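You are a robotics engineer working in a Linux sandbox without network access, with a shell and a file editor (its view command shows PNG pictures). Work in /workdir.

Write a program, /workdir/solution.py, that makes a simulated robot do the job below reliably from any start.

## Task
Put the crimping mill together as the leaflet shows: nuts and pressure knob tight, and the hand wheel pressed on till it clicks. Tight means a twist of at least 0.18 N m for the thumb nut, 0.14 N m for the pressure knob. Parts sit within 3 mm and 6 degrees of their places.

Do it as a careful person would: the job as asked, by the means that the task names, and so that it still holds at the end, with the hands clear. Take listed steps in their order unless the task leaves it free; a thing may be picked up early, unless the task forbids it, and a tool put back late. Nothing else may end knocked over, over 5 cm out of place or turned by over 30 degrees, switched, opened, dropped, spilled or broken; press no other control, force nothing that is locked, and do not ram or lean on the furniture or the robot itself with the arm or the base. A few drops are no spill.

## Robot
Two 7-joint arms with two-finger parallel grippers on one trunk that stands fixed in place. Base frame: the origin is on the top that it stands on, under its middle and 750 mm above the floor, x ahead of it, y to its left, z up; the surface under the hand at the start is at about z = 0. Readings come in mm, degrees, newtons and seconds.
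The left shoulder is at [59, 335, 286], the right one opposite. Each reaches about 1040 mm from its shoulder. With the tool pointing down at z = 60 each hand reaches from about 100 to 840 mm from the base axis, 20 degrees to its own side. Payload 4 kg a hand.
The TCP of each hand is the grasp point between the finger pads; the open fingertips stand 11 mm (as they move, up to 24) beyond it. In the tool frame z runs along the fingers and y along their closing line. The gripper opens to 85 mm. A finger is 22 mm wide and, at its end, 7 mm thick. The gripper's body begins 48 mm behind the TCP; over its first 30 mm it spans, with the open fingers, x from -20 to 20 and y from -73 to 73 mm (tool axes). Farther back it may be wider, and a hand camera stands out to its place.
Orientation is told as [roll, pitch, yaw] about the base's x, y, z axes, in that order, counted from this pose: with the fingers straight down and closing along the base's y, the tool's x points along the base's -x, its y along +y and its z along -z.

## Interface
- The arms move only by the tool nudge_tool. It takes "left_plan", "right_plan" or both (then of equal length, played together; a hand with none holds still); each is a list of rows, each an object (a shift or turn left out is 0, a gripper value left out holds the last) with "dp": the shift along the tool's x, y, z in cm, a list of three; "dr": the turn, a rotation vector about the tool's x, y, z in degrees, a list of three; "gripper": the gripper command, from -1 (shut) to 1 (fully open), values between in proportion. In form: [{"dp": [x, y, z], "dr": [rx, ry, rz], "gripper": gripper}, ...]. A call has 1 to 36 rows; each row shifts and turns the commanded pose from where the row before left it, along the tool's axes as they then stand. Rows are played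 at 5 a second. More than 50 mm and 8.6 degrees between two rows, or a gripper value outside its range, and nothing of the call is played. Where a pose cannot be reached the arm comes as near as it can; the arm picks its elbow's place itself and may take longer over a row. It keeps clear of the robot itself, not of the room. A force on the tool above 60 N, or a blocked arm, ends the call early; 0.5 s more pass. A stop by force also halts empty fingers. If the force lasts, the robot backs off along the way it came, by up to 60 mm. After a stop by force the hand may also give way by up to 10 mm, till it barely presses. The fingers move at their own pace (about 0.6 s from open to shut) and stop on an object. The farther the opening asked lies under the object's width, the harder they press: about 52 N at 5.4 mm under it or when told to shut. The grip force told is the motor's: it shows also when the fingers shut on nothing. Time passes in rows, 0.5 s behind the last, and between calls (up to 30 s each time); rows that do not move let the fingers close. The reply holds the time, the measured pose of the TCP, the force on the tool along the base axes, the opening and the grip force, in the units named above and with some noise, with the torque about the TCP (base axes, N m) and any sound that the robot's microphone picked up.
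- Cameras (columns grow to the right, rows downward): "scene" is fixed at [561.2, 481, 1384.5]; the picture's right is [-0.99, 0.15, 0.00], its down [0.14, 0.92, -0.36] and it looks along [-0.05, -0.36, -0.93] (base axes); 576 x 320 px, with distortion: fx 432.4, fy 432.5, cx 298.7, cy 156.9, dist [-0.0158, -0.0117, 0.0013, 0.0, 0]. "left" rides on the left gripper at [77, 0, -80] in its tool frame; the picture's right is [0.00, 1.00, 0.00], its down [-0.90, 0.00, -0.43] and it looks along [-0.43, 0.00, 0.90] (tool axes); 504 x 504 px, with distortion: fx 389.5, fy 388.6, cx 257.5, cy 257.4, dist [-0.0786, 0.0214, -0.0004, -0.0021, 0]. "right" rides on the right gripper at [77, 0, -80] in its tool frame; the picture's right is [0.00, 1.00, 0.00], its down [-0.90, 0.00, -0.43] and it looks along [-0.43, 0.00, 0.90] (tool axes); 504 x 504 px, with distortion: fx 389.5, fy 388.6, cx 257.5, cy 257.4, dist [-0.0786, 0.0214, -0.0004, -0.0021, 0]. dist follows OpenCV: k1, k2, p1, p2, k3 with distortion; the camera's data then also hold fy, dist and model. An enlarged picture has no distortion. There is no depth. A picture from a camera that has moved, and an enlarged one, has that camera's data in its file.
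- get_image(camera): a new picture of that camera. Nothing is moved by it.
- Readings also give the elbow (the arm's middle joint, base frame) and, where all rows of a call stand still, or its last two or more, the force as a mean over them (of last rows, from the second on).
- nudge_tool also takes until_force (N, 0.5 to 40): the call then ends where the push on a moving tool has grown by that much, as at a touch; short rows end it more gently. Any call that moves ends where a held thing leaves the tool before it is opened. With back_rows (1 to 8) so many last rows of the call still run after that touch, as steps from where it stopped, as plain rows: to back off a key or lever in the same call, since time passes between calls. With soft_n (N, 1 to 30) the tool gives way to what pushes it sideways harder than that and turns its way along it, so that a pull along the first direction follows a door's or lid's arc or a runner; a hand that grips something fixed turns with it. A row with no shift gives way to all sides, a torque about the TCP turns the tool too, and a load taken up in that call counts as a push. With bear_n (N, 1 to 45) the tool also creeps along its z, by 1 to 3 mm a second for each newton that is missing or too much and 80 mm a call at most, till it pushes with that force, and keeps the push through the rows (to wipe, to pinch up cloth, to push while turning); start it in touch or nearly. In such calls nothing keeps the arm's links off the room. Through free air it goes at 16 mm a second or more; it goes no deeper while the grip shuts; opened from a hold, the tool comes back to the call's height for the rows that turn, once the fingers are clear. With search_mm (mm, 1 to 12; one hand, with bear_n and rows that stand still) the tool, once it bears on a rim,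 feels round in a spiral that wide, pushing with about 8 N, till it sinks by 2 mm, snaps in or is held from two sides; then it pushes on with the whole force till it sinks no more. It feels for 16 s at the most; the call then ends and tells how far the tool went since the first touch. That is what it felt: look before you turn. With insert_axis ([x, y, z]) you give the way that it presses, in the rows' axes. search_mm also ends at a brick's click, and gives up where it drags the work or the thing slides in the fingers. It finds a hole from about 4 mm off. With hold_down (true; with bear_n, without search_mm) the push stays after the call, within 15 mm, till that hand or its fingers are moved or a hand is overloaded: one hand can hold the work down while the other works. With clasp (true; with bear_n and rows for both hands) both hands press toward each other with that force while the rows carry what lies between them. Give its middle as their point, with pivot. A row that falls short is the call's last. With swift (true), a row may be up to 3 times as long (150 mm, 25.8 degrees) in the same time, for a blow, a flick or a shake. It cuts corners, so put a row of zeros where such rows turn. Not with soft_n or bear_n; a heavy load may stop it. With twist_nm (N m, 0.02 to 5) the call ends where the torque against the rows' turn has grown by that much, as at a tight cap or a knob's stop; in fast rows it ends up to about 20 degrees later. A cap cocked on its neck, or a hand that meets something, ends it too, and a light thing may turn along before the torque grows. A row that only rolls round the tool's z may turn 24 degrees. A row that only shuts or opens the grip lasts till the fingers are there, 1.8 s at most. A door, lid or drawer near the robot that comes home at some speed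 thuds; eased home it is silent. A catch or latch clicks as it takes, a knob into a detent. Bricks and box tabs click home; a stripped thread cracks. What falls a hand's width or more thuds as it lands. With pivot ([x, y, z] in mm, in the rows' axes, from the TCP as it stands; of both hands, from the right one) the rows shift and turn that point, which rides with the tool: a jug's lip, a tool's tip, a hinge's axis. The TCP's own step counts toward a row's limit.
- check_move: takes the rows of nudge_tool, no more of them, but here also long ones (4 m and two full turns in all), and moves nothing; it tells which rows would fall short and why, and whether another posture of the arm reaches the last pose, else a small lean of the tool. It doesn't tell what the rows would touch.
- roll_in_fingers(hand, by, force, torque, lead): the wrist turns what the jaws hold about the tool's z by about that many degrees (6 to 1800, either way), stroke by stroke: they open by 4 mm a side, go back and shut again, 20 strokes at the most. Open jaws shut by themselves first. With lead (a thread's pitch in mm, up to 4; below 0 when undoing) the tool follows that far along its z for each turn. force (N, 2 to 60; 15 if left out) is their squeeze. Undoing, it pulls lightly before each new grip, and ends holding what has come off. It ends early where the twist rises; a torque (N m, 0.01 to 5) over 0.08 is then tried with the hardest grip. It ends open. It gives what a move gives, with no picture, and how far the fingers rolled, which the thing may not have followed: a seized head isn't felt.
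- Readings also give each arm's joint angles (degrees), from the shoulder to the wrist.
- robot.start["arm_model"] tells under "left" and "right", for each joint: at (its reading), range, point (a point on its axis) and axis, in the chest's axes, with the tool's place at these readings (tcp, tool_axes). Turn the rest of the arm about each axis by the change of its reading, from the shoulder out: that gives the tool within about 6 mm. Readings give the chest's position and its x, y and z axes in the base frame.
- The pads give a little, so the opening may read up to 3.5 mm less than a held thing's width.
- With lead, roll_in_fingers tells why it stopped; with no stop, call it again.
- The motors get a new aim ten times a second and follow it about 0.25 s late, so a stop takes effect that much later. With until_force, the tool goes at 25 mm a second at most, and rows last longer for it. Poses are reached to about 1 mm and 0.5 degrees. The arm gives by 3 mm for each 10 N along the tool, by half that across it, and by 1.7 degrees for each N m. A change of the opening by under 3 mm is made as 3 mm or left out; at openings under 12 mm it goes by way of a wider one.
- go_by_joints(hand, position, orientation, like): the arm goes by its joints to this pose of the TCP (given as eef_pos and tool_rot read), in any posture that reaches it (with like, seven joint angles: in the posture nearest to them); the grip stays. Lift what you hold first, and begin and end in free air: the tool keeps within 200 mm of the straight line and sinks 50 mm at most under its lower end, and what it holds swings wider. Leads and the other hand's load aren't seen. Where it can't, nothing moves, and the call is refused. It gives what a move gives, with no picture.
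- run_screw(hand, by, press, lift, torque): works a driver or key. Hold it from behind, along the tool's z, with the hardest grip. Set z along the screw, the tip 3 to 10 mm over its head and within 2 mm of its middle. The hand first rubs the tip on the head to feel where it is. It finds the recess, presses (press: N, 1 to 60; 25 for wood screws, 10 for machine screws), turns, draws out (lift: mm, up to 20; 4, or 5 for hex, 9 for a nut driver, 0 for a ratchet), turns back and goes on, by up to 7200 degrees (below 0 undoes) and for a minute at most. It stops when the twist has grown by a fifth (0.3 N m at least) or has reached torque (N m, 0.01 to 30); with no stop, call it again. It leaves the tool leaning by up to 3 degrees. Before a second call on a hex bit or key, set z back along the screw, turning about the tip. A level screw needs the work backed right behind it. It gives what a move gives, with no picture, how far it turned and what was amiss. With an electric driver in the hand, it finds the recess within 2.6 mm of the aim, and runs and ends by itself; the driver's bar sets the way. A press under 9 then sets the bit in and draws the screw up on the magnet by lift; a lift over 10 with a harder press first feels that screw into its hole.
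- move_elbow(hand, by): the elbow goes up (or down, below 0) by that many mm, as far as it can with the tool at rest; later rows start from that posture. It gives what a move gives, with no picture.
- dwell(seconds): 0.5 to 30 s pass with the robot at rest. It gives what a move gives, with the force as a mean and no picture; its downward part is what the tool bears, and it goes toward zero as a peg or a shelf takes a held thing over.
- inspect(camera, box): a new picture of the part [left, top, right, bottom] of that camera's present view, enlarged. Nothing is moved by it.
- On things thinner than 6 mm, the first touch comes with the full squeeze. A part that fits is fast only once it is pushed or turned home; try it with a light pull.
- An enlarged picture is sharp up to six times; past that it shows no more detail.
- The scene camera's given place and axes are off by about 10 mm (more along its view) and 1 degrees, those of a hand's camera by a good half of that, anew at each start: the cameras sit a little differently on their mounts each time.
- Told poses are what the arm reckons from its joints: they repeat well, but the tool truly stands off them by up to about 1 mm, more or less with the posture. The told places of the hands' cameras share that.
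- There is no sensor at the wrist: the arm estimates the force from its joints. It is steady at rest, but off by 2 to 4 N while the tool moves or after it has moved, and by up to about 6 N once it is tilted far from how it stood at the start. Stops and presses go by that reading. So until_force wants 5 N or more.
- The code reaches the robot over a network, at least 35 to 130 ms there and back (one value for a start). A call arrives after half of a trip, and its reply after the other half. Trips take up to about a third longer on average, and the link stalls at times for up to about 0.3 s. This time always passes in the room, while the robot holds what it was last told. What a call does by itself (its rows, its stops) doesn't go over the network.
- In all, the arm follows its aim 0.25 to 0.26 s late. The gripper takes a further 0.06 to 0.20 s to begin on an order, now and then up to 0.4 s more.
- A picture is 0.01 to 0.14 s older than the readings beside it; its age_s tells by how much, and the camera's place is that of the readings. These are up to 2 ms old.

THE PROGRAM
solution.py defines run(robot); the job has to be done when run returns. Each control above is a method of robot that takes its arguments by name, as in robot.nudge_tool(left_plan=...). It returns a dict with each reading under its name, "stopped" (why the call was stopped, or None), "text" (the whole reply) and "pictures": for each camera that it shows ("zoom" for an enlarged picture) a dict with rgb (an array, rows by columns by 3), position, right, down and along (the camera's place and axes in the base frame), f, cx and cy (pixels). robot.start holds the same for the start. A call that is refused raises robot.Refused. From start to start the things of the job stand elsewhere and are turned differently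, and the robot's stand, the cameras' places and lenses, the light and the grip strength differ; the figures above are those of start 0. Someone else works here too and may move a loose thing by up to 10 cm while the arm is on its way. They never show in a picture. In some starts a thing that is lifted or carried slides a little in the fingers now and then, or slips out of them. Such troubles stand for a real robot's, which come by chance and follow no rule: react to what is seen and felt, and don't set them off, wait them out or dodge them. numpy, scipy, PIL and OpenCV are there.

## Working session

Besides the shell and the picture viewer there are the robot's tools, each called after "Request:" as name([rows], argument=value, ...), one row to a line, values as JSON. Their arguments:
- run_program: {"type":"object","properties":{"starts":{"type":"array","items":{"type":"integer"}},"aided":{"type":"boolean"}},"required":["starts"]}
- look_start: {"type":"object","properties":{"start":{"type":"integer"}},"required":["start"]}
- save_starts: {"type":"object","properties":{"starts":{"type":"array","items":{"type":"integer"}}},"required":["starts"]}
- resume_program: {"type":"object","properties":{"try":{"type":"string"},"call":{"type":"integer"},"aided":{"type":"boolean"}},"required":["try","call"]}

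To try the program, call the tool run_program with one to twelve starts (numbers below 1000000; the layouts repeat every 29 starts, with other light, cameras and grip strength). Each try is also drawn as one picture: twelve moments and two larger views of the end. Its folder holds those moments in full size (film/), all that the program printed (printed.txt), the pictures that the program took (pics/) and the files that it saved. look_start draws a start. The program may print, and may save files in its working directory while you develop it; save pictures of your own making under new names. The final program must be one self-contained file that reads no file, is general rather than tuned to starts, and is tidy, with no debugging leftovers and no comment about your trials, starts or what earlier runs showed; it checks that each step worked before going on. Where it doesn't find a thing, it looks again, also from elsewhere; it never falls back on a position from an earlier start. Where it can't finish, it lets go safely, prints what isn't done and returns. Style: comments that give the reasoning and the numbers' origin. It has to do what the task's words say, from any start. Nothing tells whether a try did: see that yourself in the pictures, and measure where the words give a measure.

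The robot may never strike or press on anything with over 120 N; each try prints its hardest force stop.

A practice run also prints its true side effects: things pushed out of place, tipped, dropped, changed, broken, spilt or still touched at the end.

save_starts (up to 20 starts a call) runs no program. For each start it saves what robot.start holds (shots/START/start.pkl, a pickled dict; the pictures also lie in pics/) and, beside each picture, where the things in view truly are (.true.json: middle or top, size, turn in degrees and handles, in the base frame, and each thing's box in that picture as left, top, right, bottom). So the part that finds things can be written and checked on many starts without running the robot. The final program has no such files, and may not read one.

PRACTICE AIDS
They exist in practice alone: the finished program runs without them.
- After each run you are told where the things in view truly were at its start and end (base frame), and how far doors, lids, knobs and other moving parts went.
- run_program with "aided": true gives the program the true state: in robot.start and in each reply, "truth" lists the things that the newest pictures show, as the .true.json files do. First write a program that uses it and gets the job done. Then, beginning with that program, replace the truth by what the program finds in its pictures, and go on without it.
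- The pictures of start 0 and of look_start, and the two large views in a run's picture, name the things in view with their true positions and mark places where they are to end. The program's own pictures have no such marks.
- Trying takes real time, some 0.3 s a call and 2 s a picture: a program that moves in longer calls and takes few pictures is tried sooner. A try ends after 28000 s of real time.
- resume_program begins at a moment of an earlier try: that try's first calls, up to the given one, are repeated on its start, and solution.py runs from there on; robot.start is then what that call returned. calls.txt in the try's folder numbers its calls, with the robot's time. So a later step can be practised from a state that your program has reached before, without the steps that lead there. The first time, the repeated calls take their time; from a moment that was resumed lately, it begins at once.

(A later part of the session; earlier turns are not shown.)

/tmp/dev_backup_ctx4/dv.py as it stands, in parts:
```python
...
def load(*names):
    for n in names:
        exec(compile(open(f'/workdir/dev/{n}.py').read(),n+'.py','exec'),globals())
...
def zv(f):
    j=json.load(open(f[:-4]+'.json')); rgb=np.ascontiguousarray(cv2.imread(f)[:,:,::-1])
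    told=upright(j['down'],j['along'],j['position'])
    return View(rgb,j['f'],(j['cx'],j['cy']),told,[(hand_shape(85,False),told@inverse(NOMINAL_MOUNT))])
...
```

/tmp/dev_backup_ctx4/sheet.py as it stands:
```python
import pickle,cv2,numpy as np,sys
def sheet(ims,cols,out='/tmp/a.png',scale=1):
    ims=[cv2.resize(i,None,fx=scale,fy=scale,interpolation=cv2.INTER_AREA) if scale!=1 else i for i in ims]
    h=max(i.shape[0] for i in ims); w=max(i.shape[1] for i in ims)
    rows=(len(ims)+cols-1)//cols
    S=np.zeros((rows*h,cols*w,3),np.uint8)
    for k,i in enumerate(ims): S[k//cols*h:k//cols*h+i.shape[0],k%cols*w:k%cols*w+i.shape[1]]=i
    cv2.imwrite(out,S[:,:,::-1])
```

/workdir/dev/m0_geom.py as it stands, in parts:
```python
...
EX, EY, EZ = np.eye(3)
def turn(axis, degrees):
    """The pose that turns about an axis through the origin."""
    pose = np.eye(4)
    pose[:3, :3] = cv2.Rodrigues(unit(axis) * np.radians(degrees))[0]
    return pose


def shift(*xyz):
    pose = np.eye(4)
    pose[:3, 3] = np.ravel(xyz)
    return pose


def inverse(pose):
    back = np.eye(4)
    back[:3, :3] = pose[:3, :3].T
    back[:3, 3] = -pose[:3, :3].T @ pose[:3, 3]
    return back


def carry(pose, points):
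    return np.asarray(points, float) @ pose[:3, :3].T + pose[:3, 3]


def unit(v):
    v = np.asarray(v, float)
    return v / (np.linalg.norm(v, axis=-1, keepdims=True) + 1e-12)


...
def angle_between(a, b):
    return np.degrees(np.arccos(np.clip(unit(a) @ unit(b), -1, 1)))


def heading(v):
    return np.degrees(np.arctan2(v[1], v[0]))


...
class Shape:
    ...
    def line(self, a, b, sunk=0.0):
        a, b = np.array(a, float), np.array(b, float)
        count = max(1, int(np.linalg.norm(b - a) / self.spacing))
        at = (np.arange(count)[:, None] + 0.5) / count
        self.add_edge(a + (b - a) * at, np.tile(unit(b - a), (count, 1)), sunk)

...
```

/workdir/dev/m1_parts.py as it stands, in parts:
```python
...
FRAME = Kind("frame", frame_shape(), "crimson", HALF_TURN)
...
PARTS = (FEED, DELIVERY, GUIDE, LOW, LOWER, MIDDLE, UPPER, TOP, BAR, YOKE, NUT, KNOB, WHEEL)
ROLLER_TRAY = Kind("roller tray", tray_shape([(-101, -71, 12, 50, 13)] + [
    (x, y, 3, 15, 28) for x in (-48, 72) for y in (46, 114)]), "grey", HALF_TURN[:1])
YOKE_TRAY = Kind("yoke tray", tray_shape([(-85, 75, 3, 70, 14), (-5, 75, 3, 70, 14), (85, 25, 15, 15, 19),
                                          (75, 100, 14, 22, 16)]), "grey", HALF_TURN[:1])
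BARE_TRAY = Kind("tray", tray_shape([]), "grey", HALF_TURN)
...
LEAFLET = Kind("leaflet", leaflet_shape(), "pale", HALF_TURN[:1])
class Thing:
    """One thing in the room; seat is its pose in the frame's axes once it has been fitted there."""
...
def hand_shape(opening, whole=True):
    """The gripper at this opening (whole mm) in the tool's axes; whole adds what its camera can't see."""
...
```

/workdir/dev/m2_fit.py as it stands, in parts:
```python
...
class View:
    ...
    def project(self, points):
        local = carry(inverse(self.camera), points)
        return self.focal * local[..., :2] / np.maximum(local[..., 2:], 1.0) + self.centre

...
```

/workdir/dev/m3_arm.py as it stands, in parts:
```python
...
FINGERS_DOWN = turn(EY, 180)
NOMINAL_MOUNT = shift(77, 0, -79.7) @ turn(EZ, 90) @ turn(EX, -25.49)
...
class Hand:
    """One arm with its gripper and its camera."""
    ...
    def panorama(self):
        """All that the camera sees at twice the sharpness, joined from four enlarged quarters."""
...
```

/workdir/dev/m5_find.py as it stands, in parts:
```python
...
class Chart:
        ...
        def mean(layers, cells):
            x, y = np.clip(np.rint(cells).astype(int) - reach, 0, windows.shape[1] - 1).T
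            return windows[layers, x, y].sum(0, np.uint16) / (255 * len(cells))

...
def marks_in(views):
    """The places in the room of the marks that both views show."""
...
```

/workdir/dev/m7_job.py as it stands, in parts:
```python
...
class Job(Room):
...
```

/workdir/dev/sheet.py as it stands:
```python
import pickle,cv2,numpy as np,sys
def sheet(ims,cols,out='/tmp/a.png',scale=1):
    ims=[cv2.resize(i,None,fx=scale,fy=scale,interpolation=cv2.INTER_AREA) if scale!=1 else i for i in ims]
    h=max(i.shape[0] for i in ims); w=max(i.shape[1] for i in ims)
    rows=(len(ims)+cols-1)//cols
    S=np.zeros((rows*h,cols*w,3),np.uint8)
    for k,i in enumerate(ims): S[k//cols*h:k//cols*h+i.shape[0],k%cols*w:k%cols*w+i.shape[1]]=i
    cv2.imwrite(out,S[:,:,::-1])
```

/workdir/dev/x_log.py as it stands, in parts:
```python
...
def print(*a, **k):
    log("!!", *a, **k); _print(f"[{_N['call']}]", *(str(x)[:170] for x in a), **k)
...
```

```bash
cd /workdir/dev; export OMP_NUM_THREADS=1; cat >> dv.py <<'E'
def run_state(run, call=None):
    fs=sorted(glob.glob(f'/workdir/runs/{run}/state_*.pkl'),key=lambda f:int(f.split('_')[-1][:-4]))
    return pickle.load(open(fs[0] if call is None else f'/workdir/runs/{run}/state_{call}.pkl','rb'))
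def run_view(run, call, mount=None, opening=85):
    f=glob.glob(f'/workdir/runs/{run}/pics/{call:03d}_zoom.png')[0]; v=zv(f); v.told=v.camera.copy(); v.tool=v.told@inverse(NOMINAL_MOUNT)
    v.blockers=[(hand_shape(round(opening),False),v.tool)]
    if mount is not None: v.camera=v.told@mount
    return v
def pano(run, first, mount):
    h=Hand.__new__(Hand); h.lens={'rgb':np.zeros((504,504,3)),'f':389.5}; it=iter(range(first,first+4))
    h.picture=lambda box: run_view(run,next(it),mount)
    return h.panorama()
KINDS = {k.name: k for k in (*PARTS, FRAME, ROLLER_TRAY, YOKE_TRAY, BARE_TRAY, LEAFLET)}
def job_from(run, call):
    st=run_state(run,call)
    class R: pass
    r=R(); r.start=dict(st["readings"], pictures={s: h[2] for s, h in zip(("left", "right"), st["hands"])})
    job=Job(r)
    def th(n,p,s,d):
        t=Thing(KINDS[n],p); t.seat,t.set_down=s,d; return t
    job.frame, job.leaflet = th(*st["frame"]), th(*st["leaflet"])
    job.trays, job.parts = [th(*t) for t in st["trays"]], [th(*t) for t in st["parts"]]
    for h,(m,o,_) in zip(job.hands,st["hands"]): h.mount,h.offset=m,o; h.aim=h.pose
    return job
def place(h,P):
    h.link.readings[f'{h.side}_eef_pos']=P[:3,3]-h.offset; h.link.readings[f'{h.side}_tool_rot']=Rotation.from_matrix((P@inverse(FINGERS_DOWN))[:3,:3]).as_euler('xyz',degrees=True); h.aim=h.pose
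def told(p,r):
    P=shift(p); P[:3,:3]=Rotation.from_euler('xyz',r,degrees=True).as_matrix(); return P@FINGERS_DOWN
E
for s in 2 3 4 19; do echo $s; grep -n "leaflet" ../runs/027_start$s/log.txt; ls ../runs/027_start$s/*leaf*; ls ../runs/027_start$s/pics/*.png | sed 's/.*\///; s/_zoom.png//' | head -32 | tr '\n' ' '; done; sed -n 20,34p ../runs/027_start2/log.txt | cut -c1-150
```

```text
2
17:   leaflet [263.97 -95.85   0.     0.     0.   134.  ]
20:   leaflet [ 312.01 -128.41    0.      0.      0.    136.  ]
21:   leaflet fit [ 299.5  -142.63   -0.04    0.57    1.04  134.82] 0.5145325589472126
../runs/027_start2/s0027_leaf.jpg
../runs/027_start2/s0037_leaf.jpg
000_left.png 000_right.png 000_scene.png 009_scene.png 012 015 017 020 022 025 026 027 028 030 031 032 033 036 037 038 039 041 042 043 044 047 049 052 054 057 059 067 3
17:   leaflet [354.02 -96.75   0.     0.     0.    89.  ]
18:   leaflet fit [339.42 -90.97   0.78   0.31   0.08  90.31] 0.5285957845354663
../runs/027_start3/s0027_leaf.jpg
000_left.png 000_right.png 000_scene.png 009_scene.png 012 015 017 020 022 025 026 027 028 030 031 032 033 036 038 041 043 046 048 054 056 059 061 064 066 069 071 072 4
18:   leaflet [ 270.28 -124.11    0.      0.      0.    126.  ]
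21:   leaflet [ 289.53 -135.97    0.      0.      0.    130.  ]
22:   leaflet fit [ 289.72 -136.61    0.34   -0.03    0.03  129.85] 0.15282205825991363
../runs/027_start4/s0028_leaf.jpg
../runs/027_start4/s0038_leaf.jpg
000_left.png 000_right.png 000_scene.png 011_scene.png 014 017 019 022 024 027 028 029 030 032 033 034 035 038 039 040 041 043 044 045 046 049 051 054 056 059 061 068 19
17:   leaflet [ 305.68 -175.39    0.      0.      0.    133.  ]
20:   leaflet [ 365.67 -209.9     0.      0.      0.    135.  ]
23:   leaflet [ 421.39 -265.97    0.      0.      0.    135.  ]
26:   leaflet [ 415.92 -259.66    0.      0.      0.    135.  ]
29:   leaflet [ 398.51 -252.85    0.      0.      0.    138.  ]
30:   leaflet fit [ 388.26 -261.43    0.36   -0.11    0.    138.  ] 0.36074536097518417
../runs/027_start19/s0027_leaf.jpg
../runs/027_start19/s0037_leaf.jpg
../runs/027_start19/s0047_leaf.jpg
../runs/027_start19/s0057_leaf.jpg
../runs/027_start19/s0067_leaf.jpg
000_left.png 000_right.png 000_scene.png 009_scene.png 012 015 017 020 023 026 027 028 029 031 032 033 034 037 038 039 040 042 043 044 045 047 048 050 051 053 054 055    leaflet [ 312.01 -128.41    0.      0.      0.    136.  ]
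   leaflet fit [ 299.5  -142.63   -0.04    0.57    1.04  134.82] 0.5145325589472126
      #38 t=66.8 real=4.2 nudge_ r n=13  p=[470.2, -62.9, 226.4] r=[5.8, 29.3, -78.5] F=[-0.6, -0.2, 0.8] M=[-0.1, 0.04, 0.14] w=85.3 g=0.0 
      #40 t=69.5 real=2.0 nudge_ r n=9  p=[455.6, 68.4, 212.9] r=[-7.6, -12.8, -59.4] F=[0.0, 0.9, -0.4] M=[-0.2, 0.01, -0.01] w=85.3 g=0.0 
      #42 t=73.2 real=2.7 nudge_ r n=14  p=[571.2, -45.8, 203.3] r=[-29.9, -2.6, -139.4] F=[-2.5, 0.7, 0.2] M=[-0.12, -0.26, 0.0] w=85.3 g=0.0 
      #44 t=77.7 real=3.1 nudge_ r n=18  p=[371.4, 24.8, 195.4] r=[26.5, -14.3, -63.5] F=[-1.1, -0.3, -0.7] M=[0.02, -0.09, -0.01] w=85.3 g=0.0 
      #46 t=81.5 real=2.8 nudge_ r n=15  p=[454.2, 64.8, 214.7] r=[27.7, 12.1, -156.9] F=[-3.1, -1.6, 0.9] M=[0.17, -0.33, 0.29] w=85.3 g=0.0 
      #48 t=85.6 real=2.9 nudge_ r n=16  p=[483.9, -56.2, 229.0] r=[-0.1, -0.3, 99.9] F=[-1.4, 0.6, -0.1] M=[0.01, -0.12, -0.04] w=85.3 g=0.1 
   mount right [ 1.01 -1.34  7.64  0.05 -0.57 -0.13] frame [478.41 -13.62  -0.85   0.     0.    19.49]
      #50 t=97.6 real=7.4 nudge_ r n=17  p=[418.6, -595.3, 365.2] r=[-0.2, 0.1, 143.8] F=[-0.6, 0.2, -0.1] M=[0.0, 0.0, 0.02] w=85.3 g=0.1 
      #51 t=99.5 real=1.4 move_e r n=0 {'by': 300} p=[418.7, -595.1, 365.5] r=[-0.2, 0.1, 143.8] F=[-2.3, 0.1, 0.2] M=[-0.04, -0.27, -0.05] w=85.3 g=0
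      #52 t=106.8 real=5.2 nudge_ l n=32  p=[435.4, -28.2, 224.7] r=[0.5, 0.0, 20.1] F=[-0.9, 0.5, -1.3] M=[-0.2, -0.16, 0.02] w=85.3 g=0.1 
      #53 t=107.9 real=1.0 move_e l n=0 {'by': 300} p=[435.4, -28.3, 224.8] r=[0.4, 0.0, 20.1] F=[-0.6, 0.5, -1.6] M=[-0.09, -0.2, 0.01] w=85.3 g=0.1 
      #54 t=109.0 real=0.8 nudge_ l n=2  p=[437.9, -28.0, 228.5] r=[-0.1, -0.3, 19.6] F=[-0.1, 0.8, -1.6] M=[-0.19, -0.13, -0.14] w=85.3 g=0.1 
      #56 t=112.5 real=2.4 nudge_ l n=13  p=[549.5, 7.3, 216.9] r=[25.4, 16.8, 103.8] F=[-0.4, -0.6, -2.0] M=[0.03, -0.06, -0.2] w=85.3 g=0.1 
```

```bash
cd /workdir/dev; export OMP_NUM_THREADS=1; cat > t.py <<'E'
from dv import *
ims=[]
for s,(a,b) in ((2,(36,41)),(3,(25,30)),(4,(38,43)),(19,(None,None))):
    run=f'027_start{s}'; st=run_state(run); 
    nums=sorted(int(f.split('/')[-1][:-9]) for f in glob.glob(f'../runs/{run}/pics/*_zoom.png'))
    if a is None:
        g=[n for n in nums if n<90 and all(n+k in nums for k in range(4)) and n-1 not in nums]; print(g); a,b=g[-2:] if g[-1]<80 else g[8:10]
    side=1
    V=[pano(run,a,st['hands'][side][0]),pano(run,b,st['hands'][side][0])]
    P=marks_in(V); L=st['leaflet'][1]; Q=carry(inverse(L@turn(EX,55)),P); ok=(np.abs(Q[:,2])<25)&(np.abs(Q[:,0])<220)&(Q[:,1]>20)&(Q[:,1]<330); Q=Q[ok]; P=P[ok]
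    w=np.ones(len(Q),bool)
    for th in (10,5,3,2,2):
        c=np.linalg.lstsq(np.c_[Q[w,:2],np.ones(w.sum())],Q[w,2],rcond=None)[0]; w=np.abs(np.c_[Q[:,:2],np.ones(len(Q))]@c-Q[:,2])<th
    n=(L@turn(EX,55))[:3,:3]@unit([-c[0],-c[1],1]); p0=P[w].mean(0)
    print(s,len(Q),w.sum(),'lean',angle_between(n,EZ),'heading',heading(np.cross(EZ,n)),'frame z',st['frame'][1][2,3])
    x=unit(np.cross(EZ,n)); y=np.cross(n,x); o=p0-y*p0[2]/y[2]; o=o+x*((L[:3,3]-o)@x)
    u,v=np.meshgrid(np.arange(-250,250,.5),np.arange(350,-20,-.5)); W=o+u[...,None]*x+v[...,None]*y
    im=cv2.remap(V[0].rgb,V[0].project(W).astype(np.float32),None,cv2.INTER_LINEAR)
    for k in range(0,351,50): cv2.line(im,(0,2*(350-k)),(25,2*(350-k)),(255,0,0),1); cv2.putText(im,str(k),(28,2*(350-k)+4),0,.45,(255,0,0),1)
    for k in range(-250,251,50): cv2.line(im,(2*(k+250),715),(2*(k+250),740),(255,0,0),1)
    print('   foot',o,'marks v range',np.percentile((P[w]-o)@y,(0,1,99,100)),'u',np.percentile((P[w]-o)@x,(0,1,99,100)))
    ims.append(im)
cv2.imwrite('/tmp/a.png',np.vstack([np.hstack(ims[:2]),np.hstack(ims[2:])])[:,:,::-1])
E
python3 t.py
```

```text
2 890 747 lean 60.10644956966983 heading 134.98849250678865 frame z -0.546836022058761
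   foot [ 295.65 -146.48    0.  ] marks v range [ 17.71  19.83 293.76 295.28] u [-206.6  -197.06  196.06  200.4 ]
3 696 615 lean 59.86156049855115 heading 90.31578259757937 frame z -0.03895486375019917
   foot [336.54 -90.99   0.  ] marks v range [ 19.42  24.74 282.48 295.87] u [-199.27 -191.5   190.82  195.33]
4 995 860 lean 59.985874148874366 heading 130.83833671540413 frame z -0.2521483059791822
   foot [ 272.07 -151.87    0.  ] marks v range [  8.42  20.11 279.69 291.49] u [-216.96 -209.06  179.54  184.55]
[26, 31, 37, 42, 53, 64, 69, 75]
19 925 797 lean 59.926774399363595 heading 134.85985543752787 frame z 0.03451744996203921
   foot [ 384.08 -265.58    0.  ] marks v range [ 11.15  25.56 296.09 297.57] u [-209.8  -203.4   185.02  190.97]
```

View /tmp/a.png

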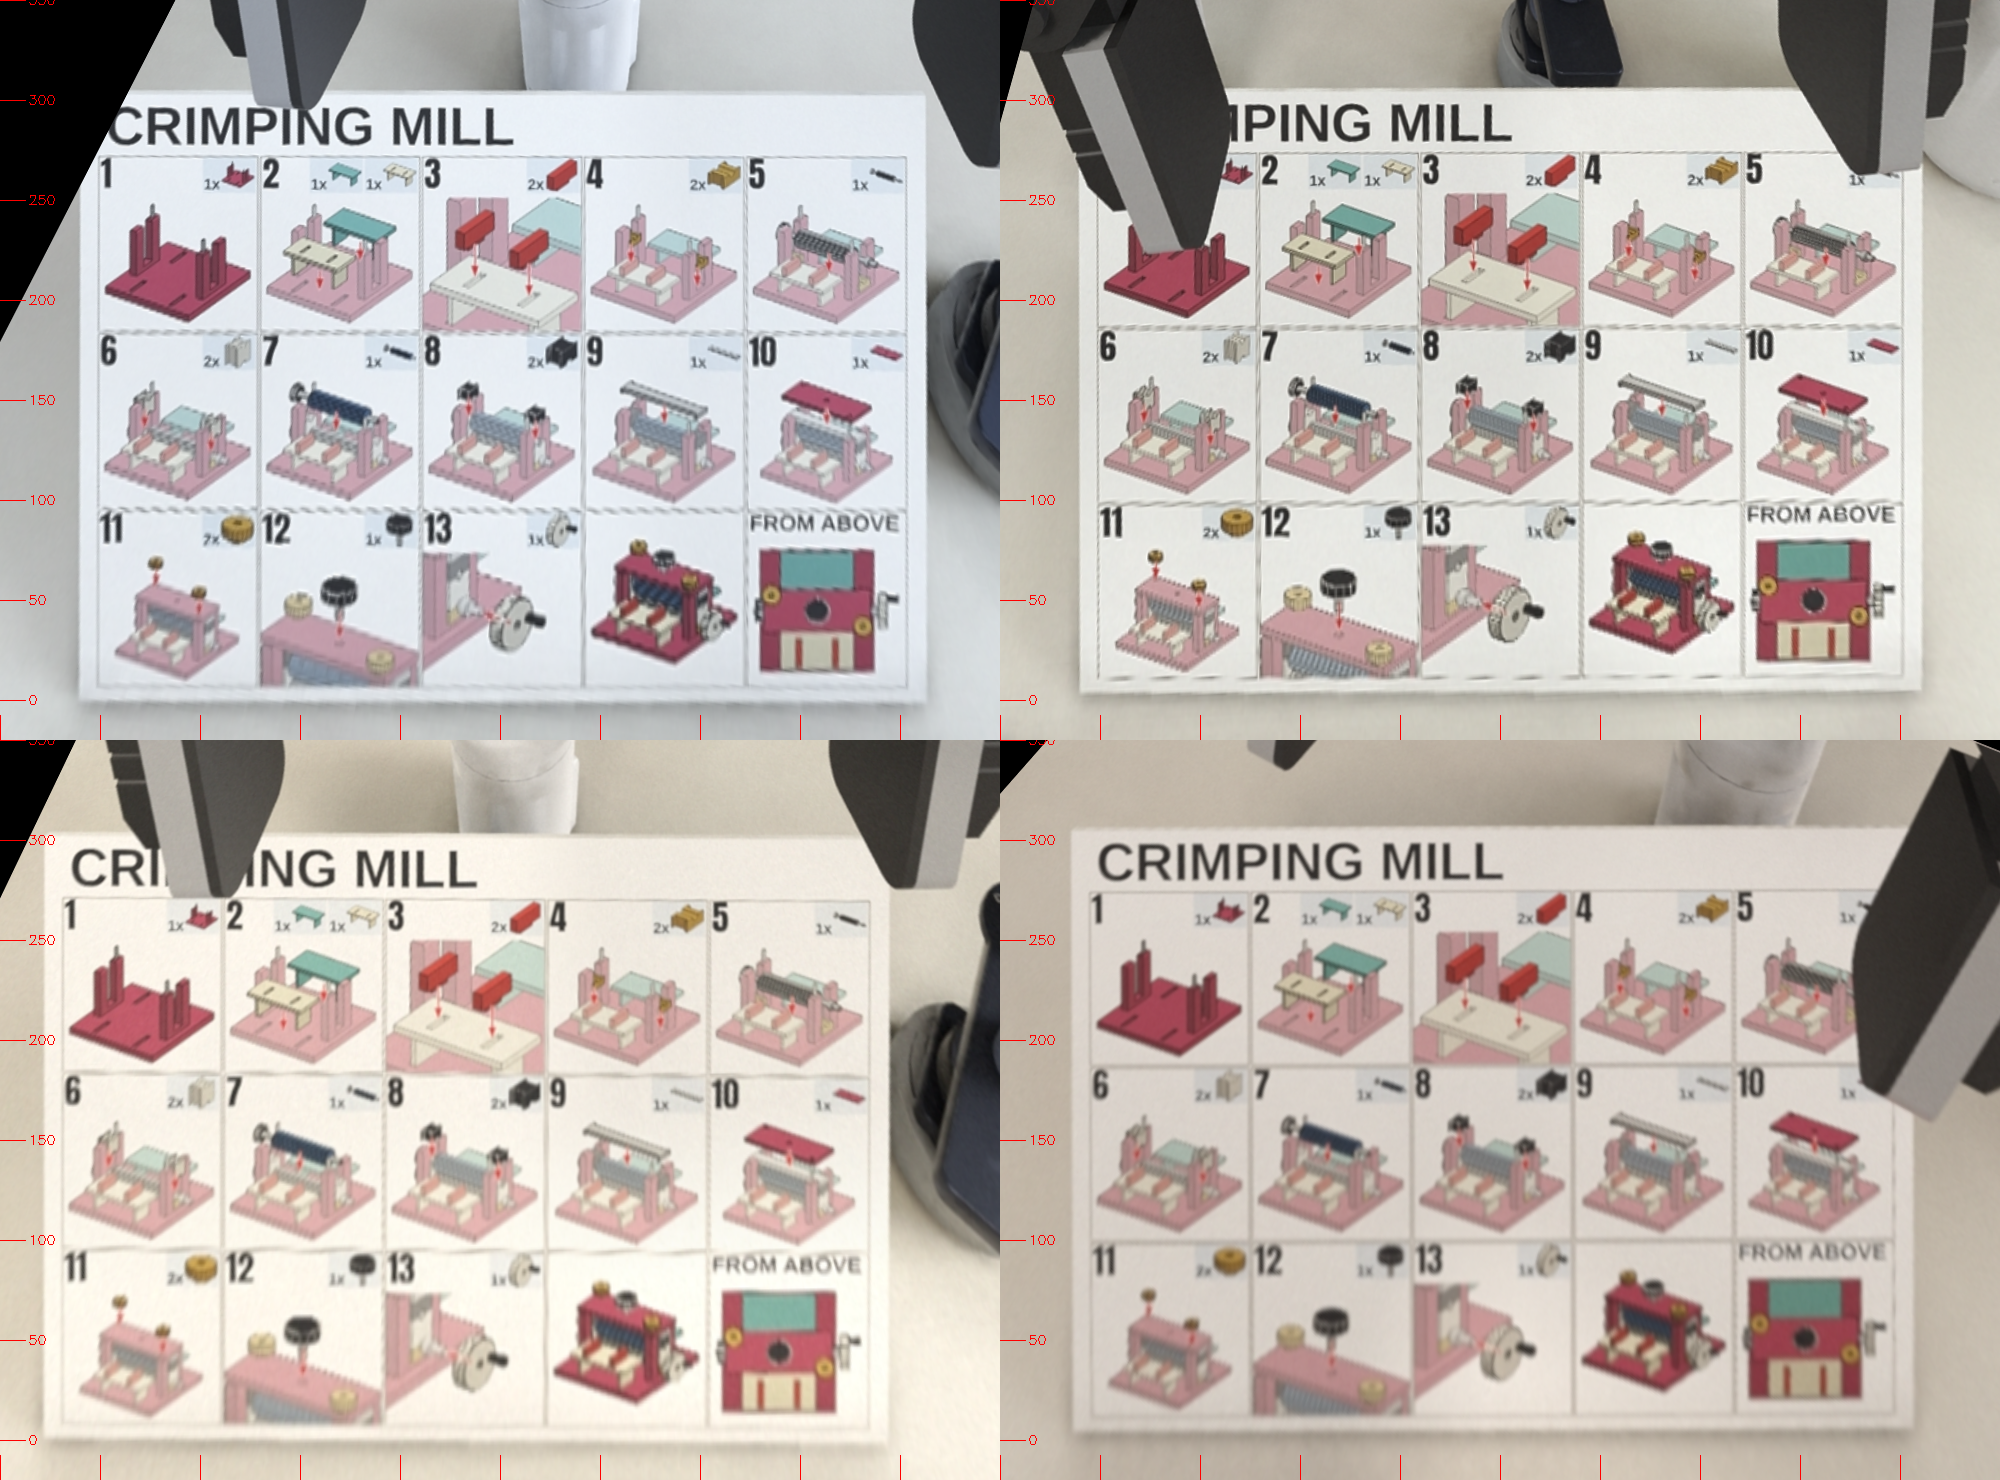

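```bash
cd /workdir/runs/027_start4; grep -v '^      #' log.txt | grep -vE '^   (frame True|inserted)' | grep -vE "read .* merit 0\.[0-4]" | cut -c1-150 | head -220
```

```text
   recognise frame 0.81 [435.1  -93.78   2.37]
   mount right [ 1.72 -0.75  6.44  0.13 -0.06 -0.71] frame [437.53 -95.76  -3.63   0.     0.   135.76]
   leaflet [ 270.28 -124.11    0.      0.      0.    126.  ]
   leaflet [ 289.53 -135.97    0.      0.      0.    130.  ]
   leaflet fit [ 289.72 -136.61    0.34   -0.03    0.03  129.85] 0.15282205825991363
   mount right [ 0.99 -0.8   5.51  0.06  0.15 -1.07] frame [438.6  -97.2   -1.74   0.     0.   136.21]
   mount left [ 3.73 -1.25 -0.14 -0.17  0.41  0.26] frame [435.2  -94.79  -0.25   0.     0.   136.19]
   recognise tray 0.94 [256.94 158.04   1.45]
   recognise tray 0.88 [251.56 162.41  -0.49]
   read yoke merit 0.94 at [202.4  59.5  18. ] tilt 0
   read delivery table merit 0.84 at [369.4 199.   25.3] tilt 1
   read delivery table merit 0.56 at [367.  201.6  25.2] tilt 1
   read delivery table merit 0.83 at [369.4 199.   25.3] tilt 1
   read feed table merit 0.81 at [318.5 154.4  25.6] tilt 0
   read pressure bar merit 0.84 at [258.7 108.7  17.8] tilt 1
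   read hand wheel merit 0.84 at [121.9 158.9  30.4] tilt 1
   read pressure knob merit 0.79 at [148.2 301.4  17.6] tilt 0
   read pressure knob merit 0.79 at [148.3 301.7  17.3] tilt 0
   read pressure knob merit 0.65 at [147.2 300.3  20.3] tilt 9
   read thumb nut merit 0.81 at [283.9 339.   11.8] tilt 8
   read thumb nut merit 0.84 at [304.8 289.7  12.2] tilt 0
   recognise tray 0.89 [ 660.9  -270.1    -1.79]
   recognise tray 0.84 [ 665.42 -266.9    -1.95]
   read upper roller merit 0.52 at [ 576.4 -337.2   19.5] tilt 0
   read upper roller merit 0.54 at [ 578.3 -335.1   20.8] tilt 2
   front -43.80705400403746
== feed table at call 92 t 197.2 real 303 cpu 103
   read feed table merit 0.86 at [320.8 153.5  22.5] tilt 0 moved [-2.2  -1.12 -3.12 -0.02 -0.04 -0.  ]
   plan feed table  right cost 1.1 drop 0.0 tilt 0 lean 0 hold 0.81
   load True firm 0.83 n 360 slid 0.84 moved [ 0.19 -0.23  0.43 -0.01 -0.33 -0.36]
   load True firm 0.83 n 374 slid 0.83 moved [-0.   -0.    0.05  0.02  0.12 -0.01]
   load True firm 0.83 n 374 slid 0.83 moved [-0.01  0.01  0.    0.03  0.   -0.  ]
   seat feed table off [-0.37 -0.   -0.1  -0.11  0.18  0.09] [(0.9, 438, 2.7), (0.55, 418, 3.8), (0.32, 418, 7.5), (0.17, 428, 14.1)]
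== delivery table at call 115 t 231.9 real 342 cpu 105
   read delivery table merit 0.71 at [369.9 198.3  22.2] tilt 1 moved [-0.44 -0.14 -3.06 -0.58 -1.    0.26]
   plan delivery table  right cost 0.2 drop 0.0 tilt 1 lean 0 hold 1.00
   load True firm 0.80 n 210 slid 0.87 moved [ 0.19 -0.03  1.07  0.15 -0.19 -0.31]
   load True firm 0.92 n 212 slid 0.92 moved [-0.04 -0.07  0.24 -0.09 -0.26 -0.11]
   load True firm 0.95 n 212 slid 0.95 moved [ 0.03 -0.   -0.02 -0.02 -0.02 -0.  ]
   seat delivery table off [-0.1   0.23 -0.28  0.04 -0.03 -0.03] [(0.97, 258, 2.1), (0.97, 258, 2.1), (0.42, 250, 6.7), (0.29, 264, 11.4)]
== paper guide at call 138 t 259.4 real 375 cpu 106
   read paper guide merit 0.73 at [ 671.2 -205.5    9.7] tilt 0
   read paper guide merit 0.64 at [ 668.5 -207.6    9.6] tilt 0
   sought paper guide
   read paper guide merit 0.81 at [ 669.1 -207.9   10.6] tilt 1 moved [-0.6   3.15  0.87  0.08 -0.87  0.24]
   plan paper guide  right cost 0.1 drop 2.3 tilt 1 lean 0 hold 1.00
   load True firm 0.87 n 240 slid 0.85 moved [ 0.17 -0.02  0.27 -0.09 -2.5   0.1 ]
   load True firm 0.69 n 244 slid 0.82 moved [ 1.23  0.1  -3.21 -0.05 11.34 -0.04]
   load True firm 0.66 n 240 slid 0.82 moved [ -2.35  -0.13   3.71   0.06 -11.72   0.01]
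   load True firm 0.78 n 240 slid 0.78 moved [ 0.06 -0.05  0.13 -0.01 -0.46  0.04]
   load True firm 0.76 n 240 slid 0.76 moved [-0.18  0.03  0.03 -0.01  0.31 -0.01]
   seat paper guide off [ 0.4  -0.25 -1.25 -0.15 -0.01  0.17] [(0.97, 208, 45.9), (0.93, 208, 45.8), (0.39, 332, 54.0)]
== paper guide at call 191 t 324.9 real 457 cpu 118
   read paper guide merit 0.68 at [ 760.  -126.     7.8] tilt 0
   read paper guide merit 0.56 at [ 757.3 -130.     8.5] tilt 21
   sought paper guide
   read paper guide merit 0.72 at [ 761.1 -124.8    5.3] tilt 0 moved [ 1.61 -0.08 -2.49  0.11 -0.44 -0.18]
   plan paper guide  right cost 2.7 drop 3.0 tilt 10 lean 10 hold 1.00
!! Trying again: the fingers met something on their way down to the paper guide.
== paper guide at call 238 t 389.1 real 529 cpu 129
   read paper guide merit 0.78 at [ 761.1 -125.     5. ] tilt 1 moved [-0.16 -0.18 -0.28 -0.43  0.01  0.05]
   plan paper guide  right cost 2.6 drop 2.9 tilt 10 lean 10 hold 1.00
   load True firm 0.58 n 261 slid 0.79 moved [ 0.1  -0.05  3.18  0.12 -3.76 -0.04]
   load True firm 0.74 n 268 slid 0.76 moved [-0.28  0.01  0.07  0.08  0.66 -0.06]
   load True firm 0.82 n 262 slid 0.74 moved [ 0.27  0.    0.02 -0.04 -0.7  -0.02]
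   load True firm 0.74 n 268 slid 0.81 moved [-0.25 -0.   -0.02  0.03  0.66  0.02]
   seat paper guide off [ 0.94 -0.11 -0.84  0.04 -3.71  0.07] [(0.86, 200, 44.3), (0.79, 204, 46.3), (0.7, 278, 50.0), (0.67, 392, 47.4), (0.68, 392, 
== low bearing at call 272 t 430.4 real 581 cpu 133
   read low bearing merit 0.70 at [ 621.9 -193.5    8.4] tilt 0
   sought low bearing
   read low bearing merit 0.81 at [ 622.4 -194.7    6.2] tilt 0 moved [-1.24 -0.05 -2.2   0.28 -0.16  0.08]
   plan low bearing  right cost 1.3 drop 11.7 tilt 0 lean 0 hold 0.76
   load True firm 0.95 n 280 slid 0.95 moved [ 0.01 -0.12 -0.   -0.09  0.02 -0.34]
   load True firm 0.97 n 280 slid 0.97 moved [ 0.03 -0.04 -0.01 -0.09 -0.06 -0.08]
   seat low bearing off [ 1.18  0.22  2.03 -0.09 -0.04  0.05] [(0.37, 88, 24.9), (0.37, 90, 25.3), (0.27, 92, 29.1), (0.23, 156, 35.7), (0.21, 160, 36
== low bearing at call 323 t 495.2 real 667 cpu 146
   read low bearing merit 0.68 at [ 739.7 -165.5    7.7] tilt 0
   read low bearing merit 0.68 at [ 739.6 -165.5    7.7] tilt 0
   sought low bearing
   read low bearing merit 0.77 at [ 740.1 -164.8    6.7] tilt 0 moved [ 0.57  0.56 -0.99 -0.2  -0.37 -0.63]
   plan low bearing  right cost 3.4 drop 10.2 tilt 5 lean 5 hold 0.49
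   load True firm 0.97 n 278 slid 0.97 moved [-0.16 -0.08 -0.21 -0.05  0.15 -0.63]
   load True firm 0.96 n 264 slid 0.96 moved [ 0.06 -0.01 -0.01 -0.15 -0.19 -0.2 ]
   seat low bearing off [-0.01 -0.06 -0.54  0.16  0.01 -0.68] [(0.33, 86, 24.8), (0.29, 84, 27.8), (0.28, 82, 29.1), (0.28, 102, 35.4), (0.26, 106, 36
== lower roller at call 387 t 576.5 real 776 cpu 159
   read lower roller merit 0.56 at [ 619.9 -280.    21.5] tilt 2
!! Trying again: the right hand stays 49 mm and 2 degrees short of its goal.
== lower roller at call 516 t 755.5 real 1001 cpu 221
   read lower roller merit 0.54 at [ 619.3 -279.7   20.2] tilt 1
   read lower roller merit 0.61 at [ 620.3 -277.2   20.1] tilt 0
   read lower roller merit 0.53 at [ 620.1 -277.9   19.2] tilt 1
   sought lower roller
   read lower roller merit 0.52 at [ 618.8 -280.6   17.8] tilt 0 moved [-1.39  3.37 -2.36 -0.   -0.44  1.8 ]
   plan lower roller  right cost 0.4 drop 10.0 tilt 0 lean 0 hold 1.00
   load True firm 0.58 n 504 slid 0.57 moved [ 0.03  0.45 -0.04 -0.   -0.08 -0.45]
   load True firm 0.51 n 504 slid 0.60 moved [ 1.18 -0.51 -3.24  0.01  1.33  0.16]
   load True firm 0.62 n 493 slid 0.62 moved [ 0.04 -0.14 -0.19  0.    0.02  0.12]
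   load True firm 0.61 n 492 slid 0.62 moved [-0.02  0.11 -0.03 -0.   -0.   -0.11]
   seat lower roller off [ 0.4  -0.03  0.61  0.   -1.93 -0.03] [(0.73, 530, 31.3), (0.58, 554, 33.3), (0.59, 554, 34.8), (0.38, 554, 36.8), (0.22, 570
== middle bearing at call 673 t 973.0 real 1288 cpu 294
   read middle bearing merit 0.75 at [ 665.6 -133.1   14.6] tilt 0
   sought middle bearing
   read middle bearing merit 0.74 at [ 666.3 -133.7   13.1] tilt 1 moved [-0.81 -0.34 -1.41  0.48  0.12  0.24]
   plan middle bearing  right cost 0.1 drop 3.0 tilt 1 lean 0 hold 1.00
   load True firm 0.84 n 386 slid 0.84 moved [-0.13  0.08 -0.37  0.31  0.58 -0.41]
   load True firm 0.82 n 371 slid 0.82 moved [-0.02  0.04  0.01  0.02  0.03 -0.03]
   seat middle bearing off [-0.48 -0.27  0.85 -0.13 -0.15  0.02] [(0.39, 152, 44.3), (0.39, 154, 44.8), (0.32, 172, 46.3), (0.21, 212, 54.0), (0.16, 2
== middle bearing at call 723 t 1048.0 real 1392 cpu 316
   read middle bearing merit 0.87 at [ 817.8 -161.8   11.2] tilt 0
   sought middle bearing
   read middle bearing merit 0.74 at [ 820.4 -161.5    9. ] tilt 0 moved [-1.72 -1.98 -2.23 -0.12  0.13 -0.55]
   plan middle bearing  right cost 2.1 drop 3.0 tilt 25 lean 25 hold 1.00
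   load True firm 0.75 n 380 slid 0.75 moved [ 0.03 -0.    0.12  0.24  0.66 -0.48]
   load True firm 0.74 n 380 slid 0.75 moved [-0.01 -0.05  0.   -0.16 -0.01 -0.08]
   seat middle bearing off [ 0.38 -0.14 -0.89  0.09  0.21  0.02] [(0.47, 154, 44.2), (0.47, 154, 44.2), (0.33, 152, 49.9), (0.28, 160, 54.3), (0.33, 1
== upper roller at call 783 t 1138.7 real 1524 cpu 345
   read upper roller merit 0.56 at [ 578.7 -334.5   24.9] tilt 0
   read upper roller merit 0.52 at [ 578.8 -335.3   19.6] tilt 0
   read upper roller merit 0.58 at [ 578.9 -333.6   19.8] tilt 1
   read upper roller merit 0.53 at [ 579.  -334.6   24.6] tilt 0
   sought upper roller
   read upper roller merit 0.73 at [ 578.  -334.3   19.7] tilt 1 moved [ 0.14  1.12 -0.23  0.01  0.68  0.15]
   plan upper roller  right cost 0.0 drop 0.0 tilt 1 lean 0 hold 1.00
   load True firm 0.50 n 490 slid 0.49 moved [ 0.05 -0.1  -0.54 -0.    0.17 -0.37]
   load True firm 0.41 n 490 slid 0.48 moved [-0.04 -0.48  0.01  0.    0.2   0.27]
   seat upper roller off [ 0.39  0.4   0.19 -0.    1.28 -0.37] [(0.65, 488, 57.8), (0.61, 494, 58.9), (0.59, 492, 59.2), (0.38, 460, 63.7), (0.27, 472
== top bearing at call 936 t 1326.3 real 1764 cpu 384
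   read top bearing merit 0.88 at [ 776.2 -252.8   10.7] tilt 0
   read top bearing merit 0.73 at [ 859.  -278.5    5. ] tilt 0
   sought top bearing
   read top bearing merit 0.79 at [ 777.2 -252.2    8.6] tilt 0 moved [ 1.09  0.38 -2.13  0.28 -0.19  0.35]
   plan top bearing  right cost 2.4 drop 7.0 tilt 0 lean 0 hold 0.95
   load True firm 0.83 n 256 slid 0.83 moved [-0.3  -0.16 -0.63 -0.24  0.16 -0.1 ]
   load True firm 0.82 n 256 slid 0.82 moved [-0.06 -0.   -0.    0.02  0.16 -0.03]
   seat top bearing off [ 0.39 -0.25  0.22  0.28  0.08  0.56] [(0.91, 194, 66.6), (0.92, 194, 66.8), (0.71, 198, 67.6), (0.47, 198, 73.2), (0.28, 272,
== top bearing at call 990 t 1412.6 real 1894 cpu 415
   read top bearing merit 0.87 at [ 859.8 -280.1    4.6] tilt 1 moved [-1.66  0.56 -0.38  0.52 -0.02  0.18]
   plan top bearing PARK [595.   -60.     5.16] right cost 7.6 drop 0.0 tilt 35 lean 35 hold 1.00
   load True firm 0.89 n 295 slid 0.89 moved [ 0.33 -0.3   0.08  0.05 -0.28 -0.16]
   read top bearing merit 0.73 at [593.7 -58.1   4.1] tilt 0 moved [ 1.8  -1.14 -0.98  0.19 -0.17 -0.27]
   plan top bearing  right cost 0.6 drop 7.0 tilt 0 lean 0 hold 0.90
   load True firm 0.84 n 264 slid 0.84 moved [-0.04  0.   -0.33  0.09 -0.31 -0.47]
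   load True firm 0.82 n 245 slid 0.81 moved [-0.06 -0.    0.    0.1   0.21  0.05]
   seat top bearing off [-0.41 -0.05 -0.08  0.21 -0.07  0.3 ] [(0.96, 186, 66.7), (0.96, 186, 66.8), (0.47, 204, 72.0), (0.55, 204, 74.4), (0.34, 252,
== pressure bar at call 1025 t 1465.9 real 1972 cpu 426
   read pressure bar merit 0.79 at [258.1 107.2  17.7] tilt 0 moved [-0.71  1.49 -0.14 -0.87  0.49  0.13]
   plan pressure bar  right cost 0.0 drop 0.0 tilt 0 lean 0 hold 1.00
   load True firm 0.80 n 374 slid 0.82 moved [ 0.13 -0.18  0.84  0.12  0.38 -0.34]
   load True firm 0.83 n 374 slid 0.85 moved [-0.19  0.05  0.1   0.07 -0.01 -0.09]
   load True firm 0.79 n 374 slid 0.73 moved [ 0.2  -0.13 -0.03 -0.24 -0.22  0.11]
   load True firm 0.84 n 374 slid 0.86 moved [ 0.01  0.16 -0.15  0.24  0.12 -0.11]
   load True firm 0.81 n 374 slid 0.82 moved [ 0.09 -0.09  0.1  -0.13 -0.4  -0.01]
   load True firm 0.85 n 374 slid 0.86 moved [ 0.01  0.14 -0.06  0.03  0.07 -0.06]
   load True firm 0.80 n 374 slid 0.84 moved [ 0.06 -0.17  0.09 -0.04 -0.09  0.12]
   load True firm 0.79 n 374 slid 0.81 moved [-0.04  0.11  0.02  0.04 -0.05 -0.11]
   load True firm 0.80 n 374 slid 0.80 moved [ 0.03  0.01 -0.02  0.07  0.01  0.01]
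   load True firm 0.86 n 374 slid 0.86 moved [-0.1   0.07 -0.32  0.03  0.3   0.02]
   load True firm 0.82 n 375 slid 0.84 moved [-0.01 -0.26  0.14 -0.29  0.06  0.04]
   load True firm 0.80 n 375 slid 0.81 moved [ 0.04  0.12  0.16  0.05 -0.15 -0.11]
!! Trying again: the pressure bar stops 3.1 mm short of its seat.
   load True firm 0.75 n 376 slid 0.84 moved [-0.26  0.09  4.72  0.07 -1.08  0.1 ]
== pressure bar at call 1115 t 1573.5 real 2188 cpu 432
   read pressure bar merit 0.80 at [257.7 107.8  16.8] tilt 1 moved [ 0.27 -0.47  1.62 -0.76 -1.19  0.15]
   plan pressure bar  right cost 0.0 drop 0.0 tilt 1 lean 0 hold 1.00
   load True firm 0.90 n 374 slid 0.90 moved [-0.17 -0.09  0.5   0.02  0.04 -0.38]
   load True firm 0.92 n 374 slid 0.93 moved [-0.05 -0.01 -0.38 -0.06  0.27  0.01]
   load True firm 0.75 n 374 slid 0.75 moved [ 0.19 -0.09 -0.67  0.19 -0.04  0.08]
   load True firm 0.76 n 374 slid 0.74 moved [-0.02  0.04  0.09  0.02 -0.1  -0.04]
   load True firm 0.77 n 375 slid 0.78 moved [ 0.14 -0.05  0.4  -0.21  0.04 -0.17]
   load True firm 0.87 n 373 slid 0.87 moved [-0.08 -0.    0.35 -0.12  0.37 -0.05]
   load True firm 0.84 n 374 slid 0.75 moved [-0.09  0.01  0.1  -0.02  0.56  0.03]
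   load True firm 0.89 n 374 slid 0.84 moved [-0.45  0.01 -0.26  0.    0.33 -0.05]
   load True firm 0.83 n 373 slid 0.68 moved [-0.32 -0.02 -0.16  0.18  0.96  0.04]
   load True firm 0.81 n 374 slid 0.78 moved [ 0.37  0.04  0.2   0.06 -0.53 -0.05]
   load True firm 0.84 n 374 slid 0.76 moved [-0.09 -0.06  0.25 -0.17  0.41 -0.01]
   load True firm 0.78 n 374 slid 0.85 moved [ 0.04  0.04 -0.01  0.06  0.06 -0.05]
   seat pressure bar off [-0.56  0.57  1.61  0.01  0.62 -0.01] [(0.86, 356, 82.1), (0.89, 376, 82.7), (0.68, 378, 88.1), (0.74, 316, 89.6), (0.71, 296
== yoke at call 1191 t 1652.4 real 2355 cpu 437
   read yoke merit 0.88 at [205.6  59.   16.1] tilt 0 moved [-2.5  -2.07 -1.95 -0.09 -0.06 -0.14]
   plan yoke  right cost 0.0 drop 0.0 tilt 0 lean 0 hold 1.00
   load True firm 0.84 n 284 slid 0.84 moved [ 0.21 -0.27  0.43 -0.11 -0.06 -0.46]
   load True firm 0.84 n 284 slid 0.83 moved [ 0.06  0.02 -0.01 -0.08  0.    0.  ]
   seat yoke off [ 0.1  -0.33  0.03  0.51 -0.01 -0.15] [(0.91, 328, 91.5), (0.91, 328, 91.5), (0.49, 306, 95.8), (0.25, 292, 101.5), (0.28, 300, 105.9
== thumb nut at call 1211 t 1675.8 real 2391 cpu 439
   read thumb nut merit 0.72 at [307.5 290.    8.2] tilt 1 moved [ 2.49  0.32 -3.95  0.61  1.25  0.  ]
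   plan thumb nut  right cost 1.3 drop 0.0 tilt 1 lean 0 hold 1.00
   load True firm 0.92 n 222 slid 0.89 moved [-0.63 -0.05 -0.43 -0.17  0.84 -0.  ]
   load True firm 0.91 n 222 slid 0.90 moved [ 0.01  0.03  0.01  0.01 -0.04  0.  ]
   seat thumb nut off [ 0.09  0.26  1.2   0.07 -0.32  0.  ] [(0.8, 268, 96.0), (0.8, 268, 96.3), (0.2, 268, 100.9), (0.24, 266, 105.9), (0.14, 268, 10
   seat thumb nut off [-0.03  0.01 -0.06 -0.62  0.27  0.  ] [(0.82, 266, 94.8), (0.82, 266, 95.0), (0.36, 266, 102.9), (0.33, 268, 105.0), (0.17, 266,
== thumb nut at call 1247 t 1908.2 real 2910 cpu 445
   read thumb nut merit 0.64 at [286.3 338.6   9.3] tilt 0 moved [  -1.93   -0.04   -2.64    5.62    8.44 -139.61]
   plan thumb nut  right cost 4.0 drop 0.0 tilt 0 lean 0 hold 0.78
   load True firm 0.56 n 222 slid 0.88 moved [-2.27 -0.05  0.49 -0.21  0.27  0.  ]
   load True firm 0.90 n 228 slid 0.90 moved [-0.18 -0.02  0.05 -0.23  0.22  0.  ]
   seat thumb nut off [-0.05 -0.55  1.17 -1.46 -0.28 -0.  ] [(0.85, 266, 97.2), (0.85, 266, 97.4), (0.83, 266, 97.8), (0.27, 268, 105.7), (0.28, 266, 
   seat thumb nut off [-0.14  0.1   0.2  -0.2  -0.34  0.  ] [(0.87, 266, 95.8), (0.88, 266, 96.0), (0.26, 268, 104.5), (0.27, 266, 105.2), (0.11, 266,
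== pressure knob at call 1294 t 2152.0 real 3485 cpu 452
!! Trying again: the right hand stays 73 mm and 12 degrees short of its goal.
== pressure knob at call 1304 t 2167.1 real 3499 cpu 453
!! Trying again: the right hand stays 85 mm and 8 degrees short of its goal.
== pressure knob at call 1314 t 2180.8 real 3512 cpu 454
!! Trying again: the right hand stays 86 mm and 8 degrees short of its goal.
== pressure knob at call 1324 t 2194.4 real 3527 cpu 455
!! Trying again: the right hand stays 85 mm and 8 degrees short of its goal.
== pressure knob at call 1334 t 2208.0 real 3540 cpu 456
!! Trying again: the right hand stays 85 mm and 8 degrees short of its goal.
== pressure knob at call 1344 t 2221.7 real 3553 cpu 457
!! Trying again: the right hand stays 86 mm and 8 degrees short of its goal.
== pressure knob at call 1354 t 2235.2 real 3566 cpu 458
!! Stopped: the right hand stays 87 mm and 8 degrees short of its goal
!! missing ['pressure knob', 'hand wheel'] 2258.1 3586
```

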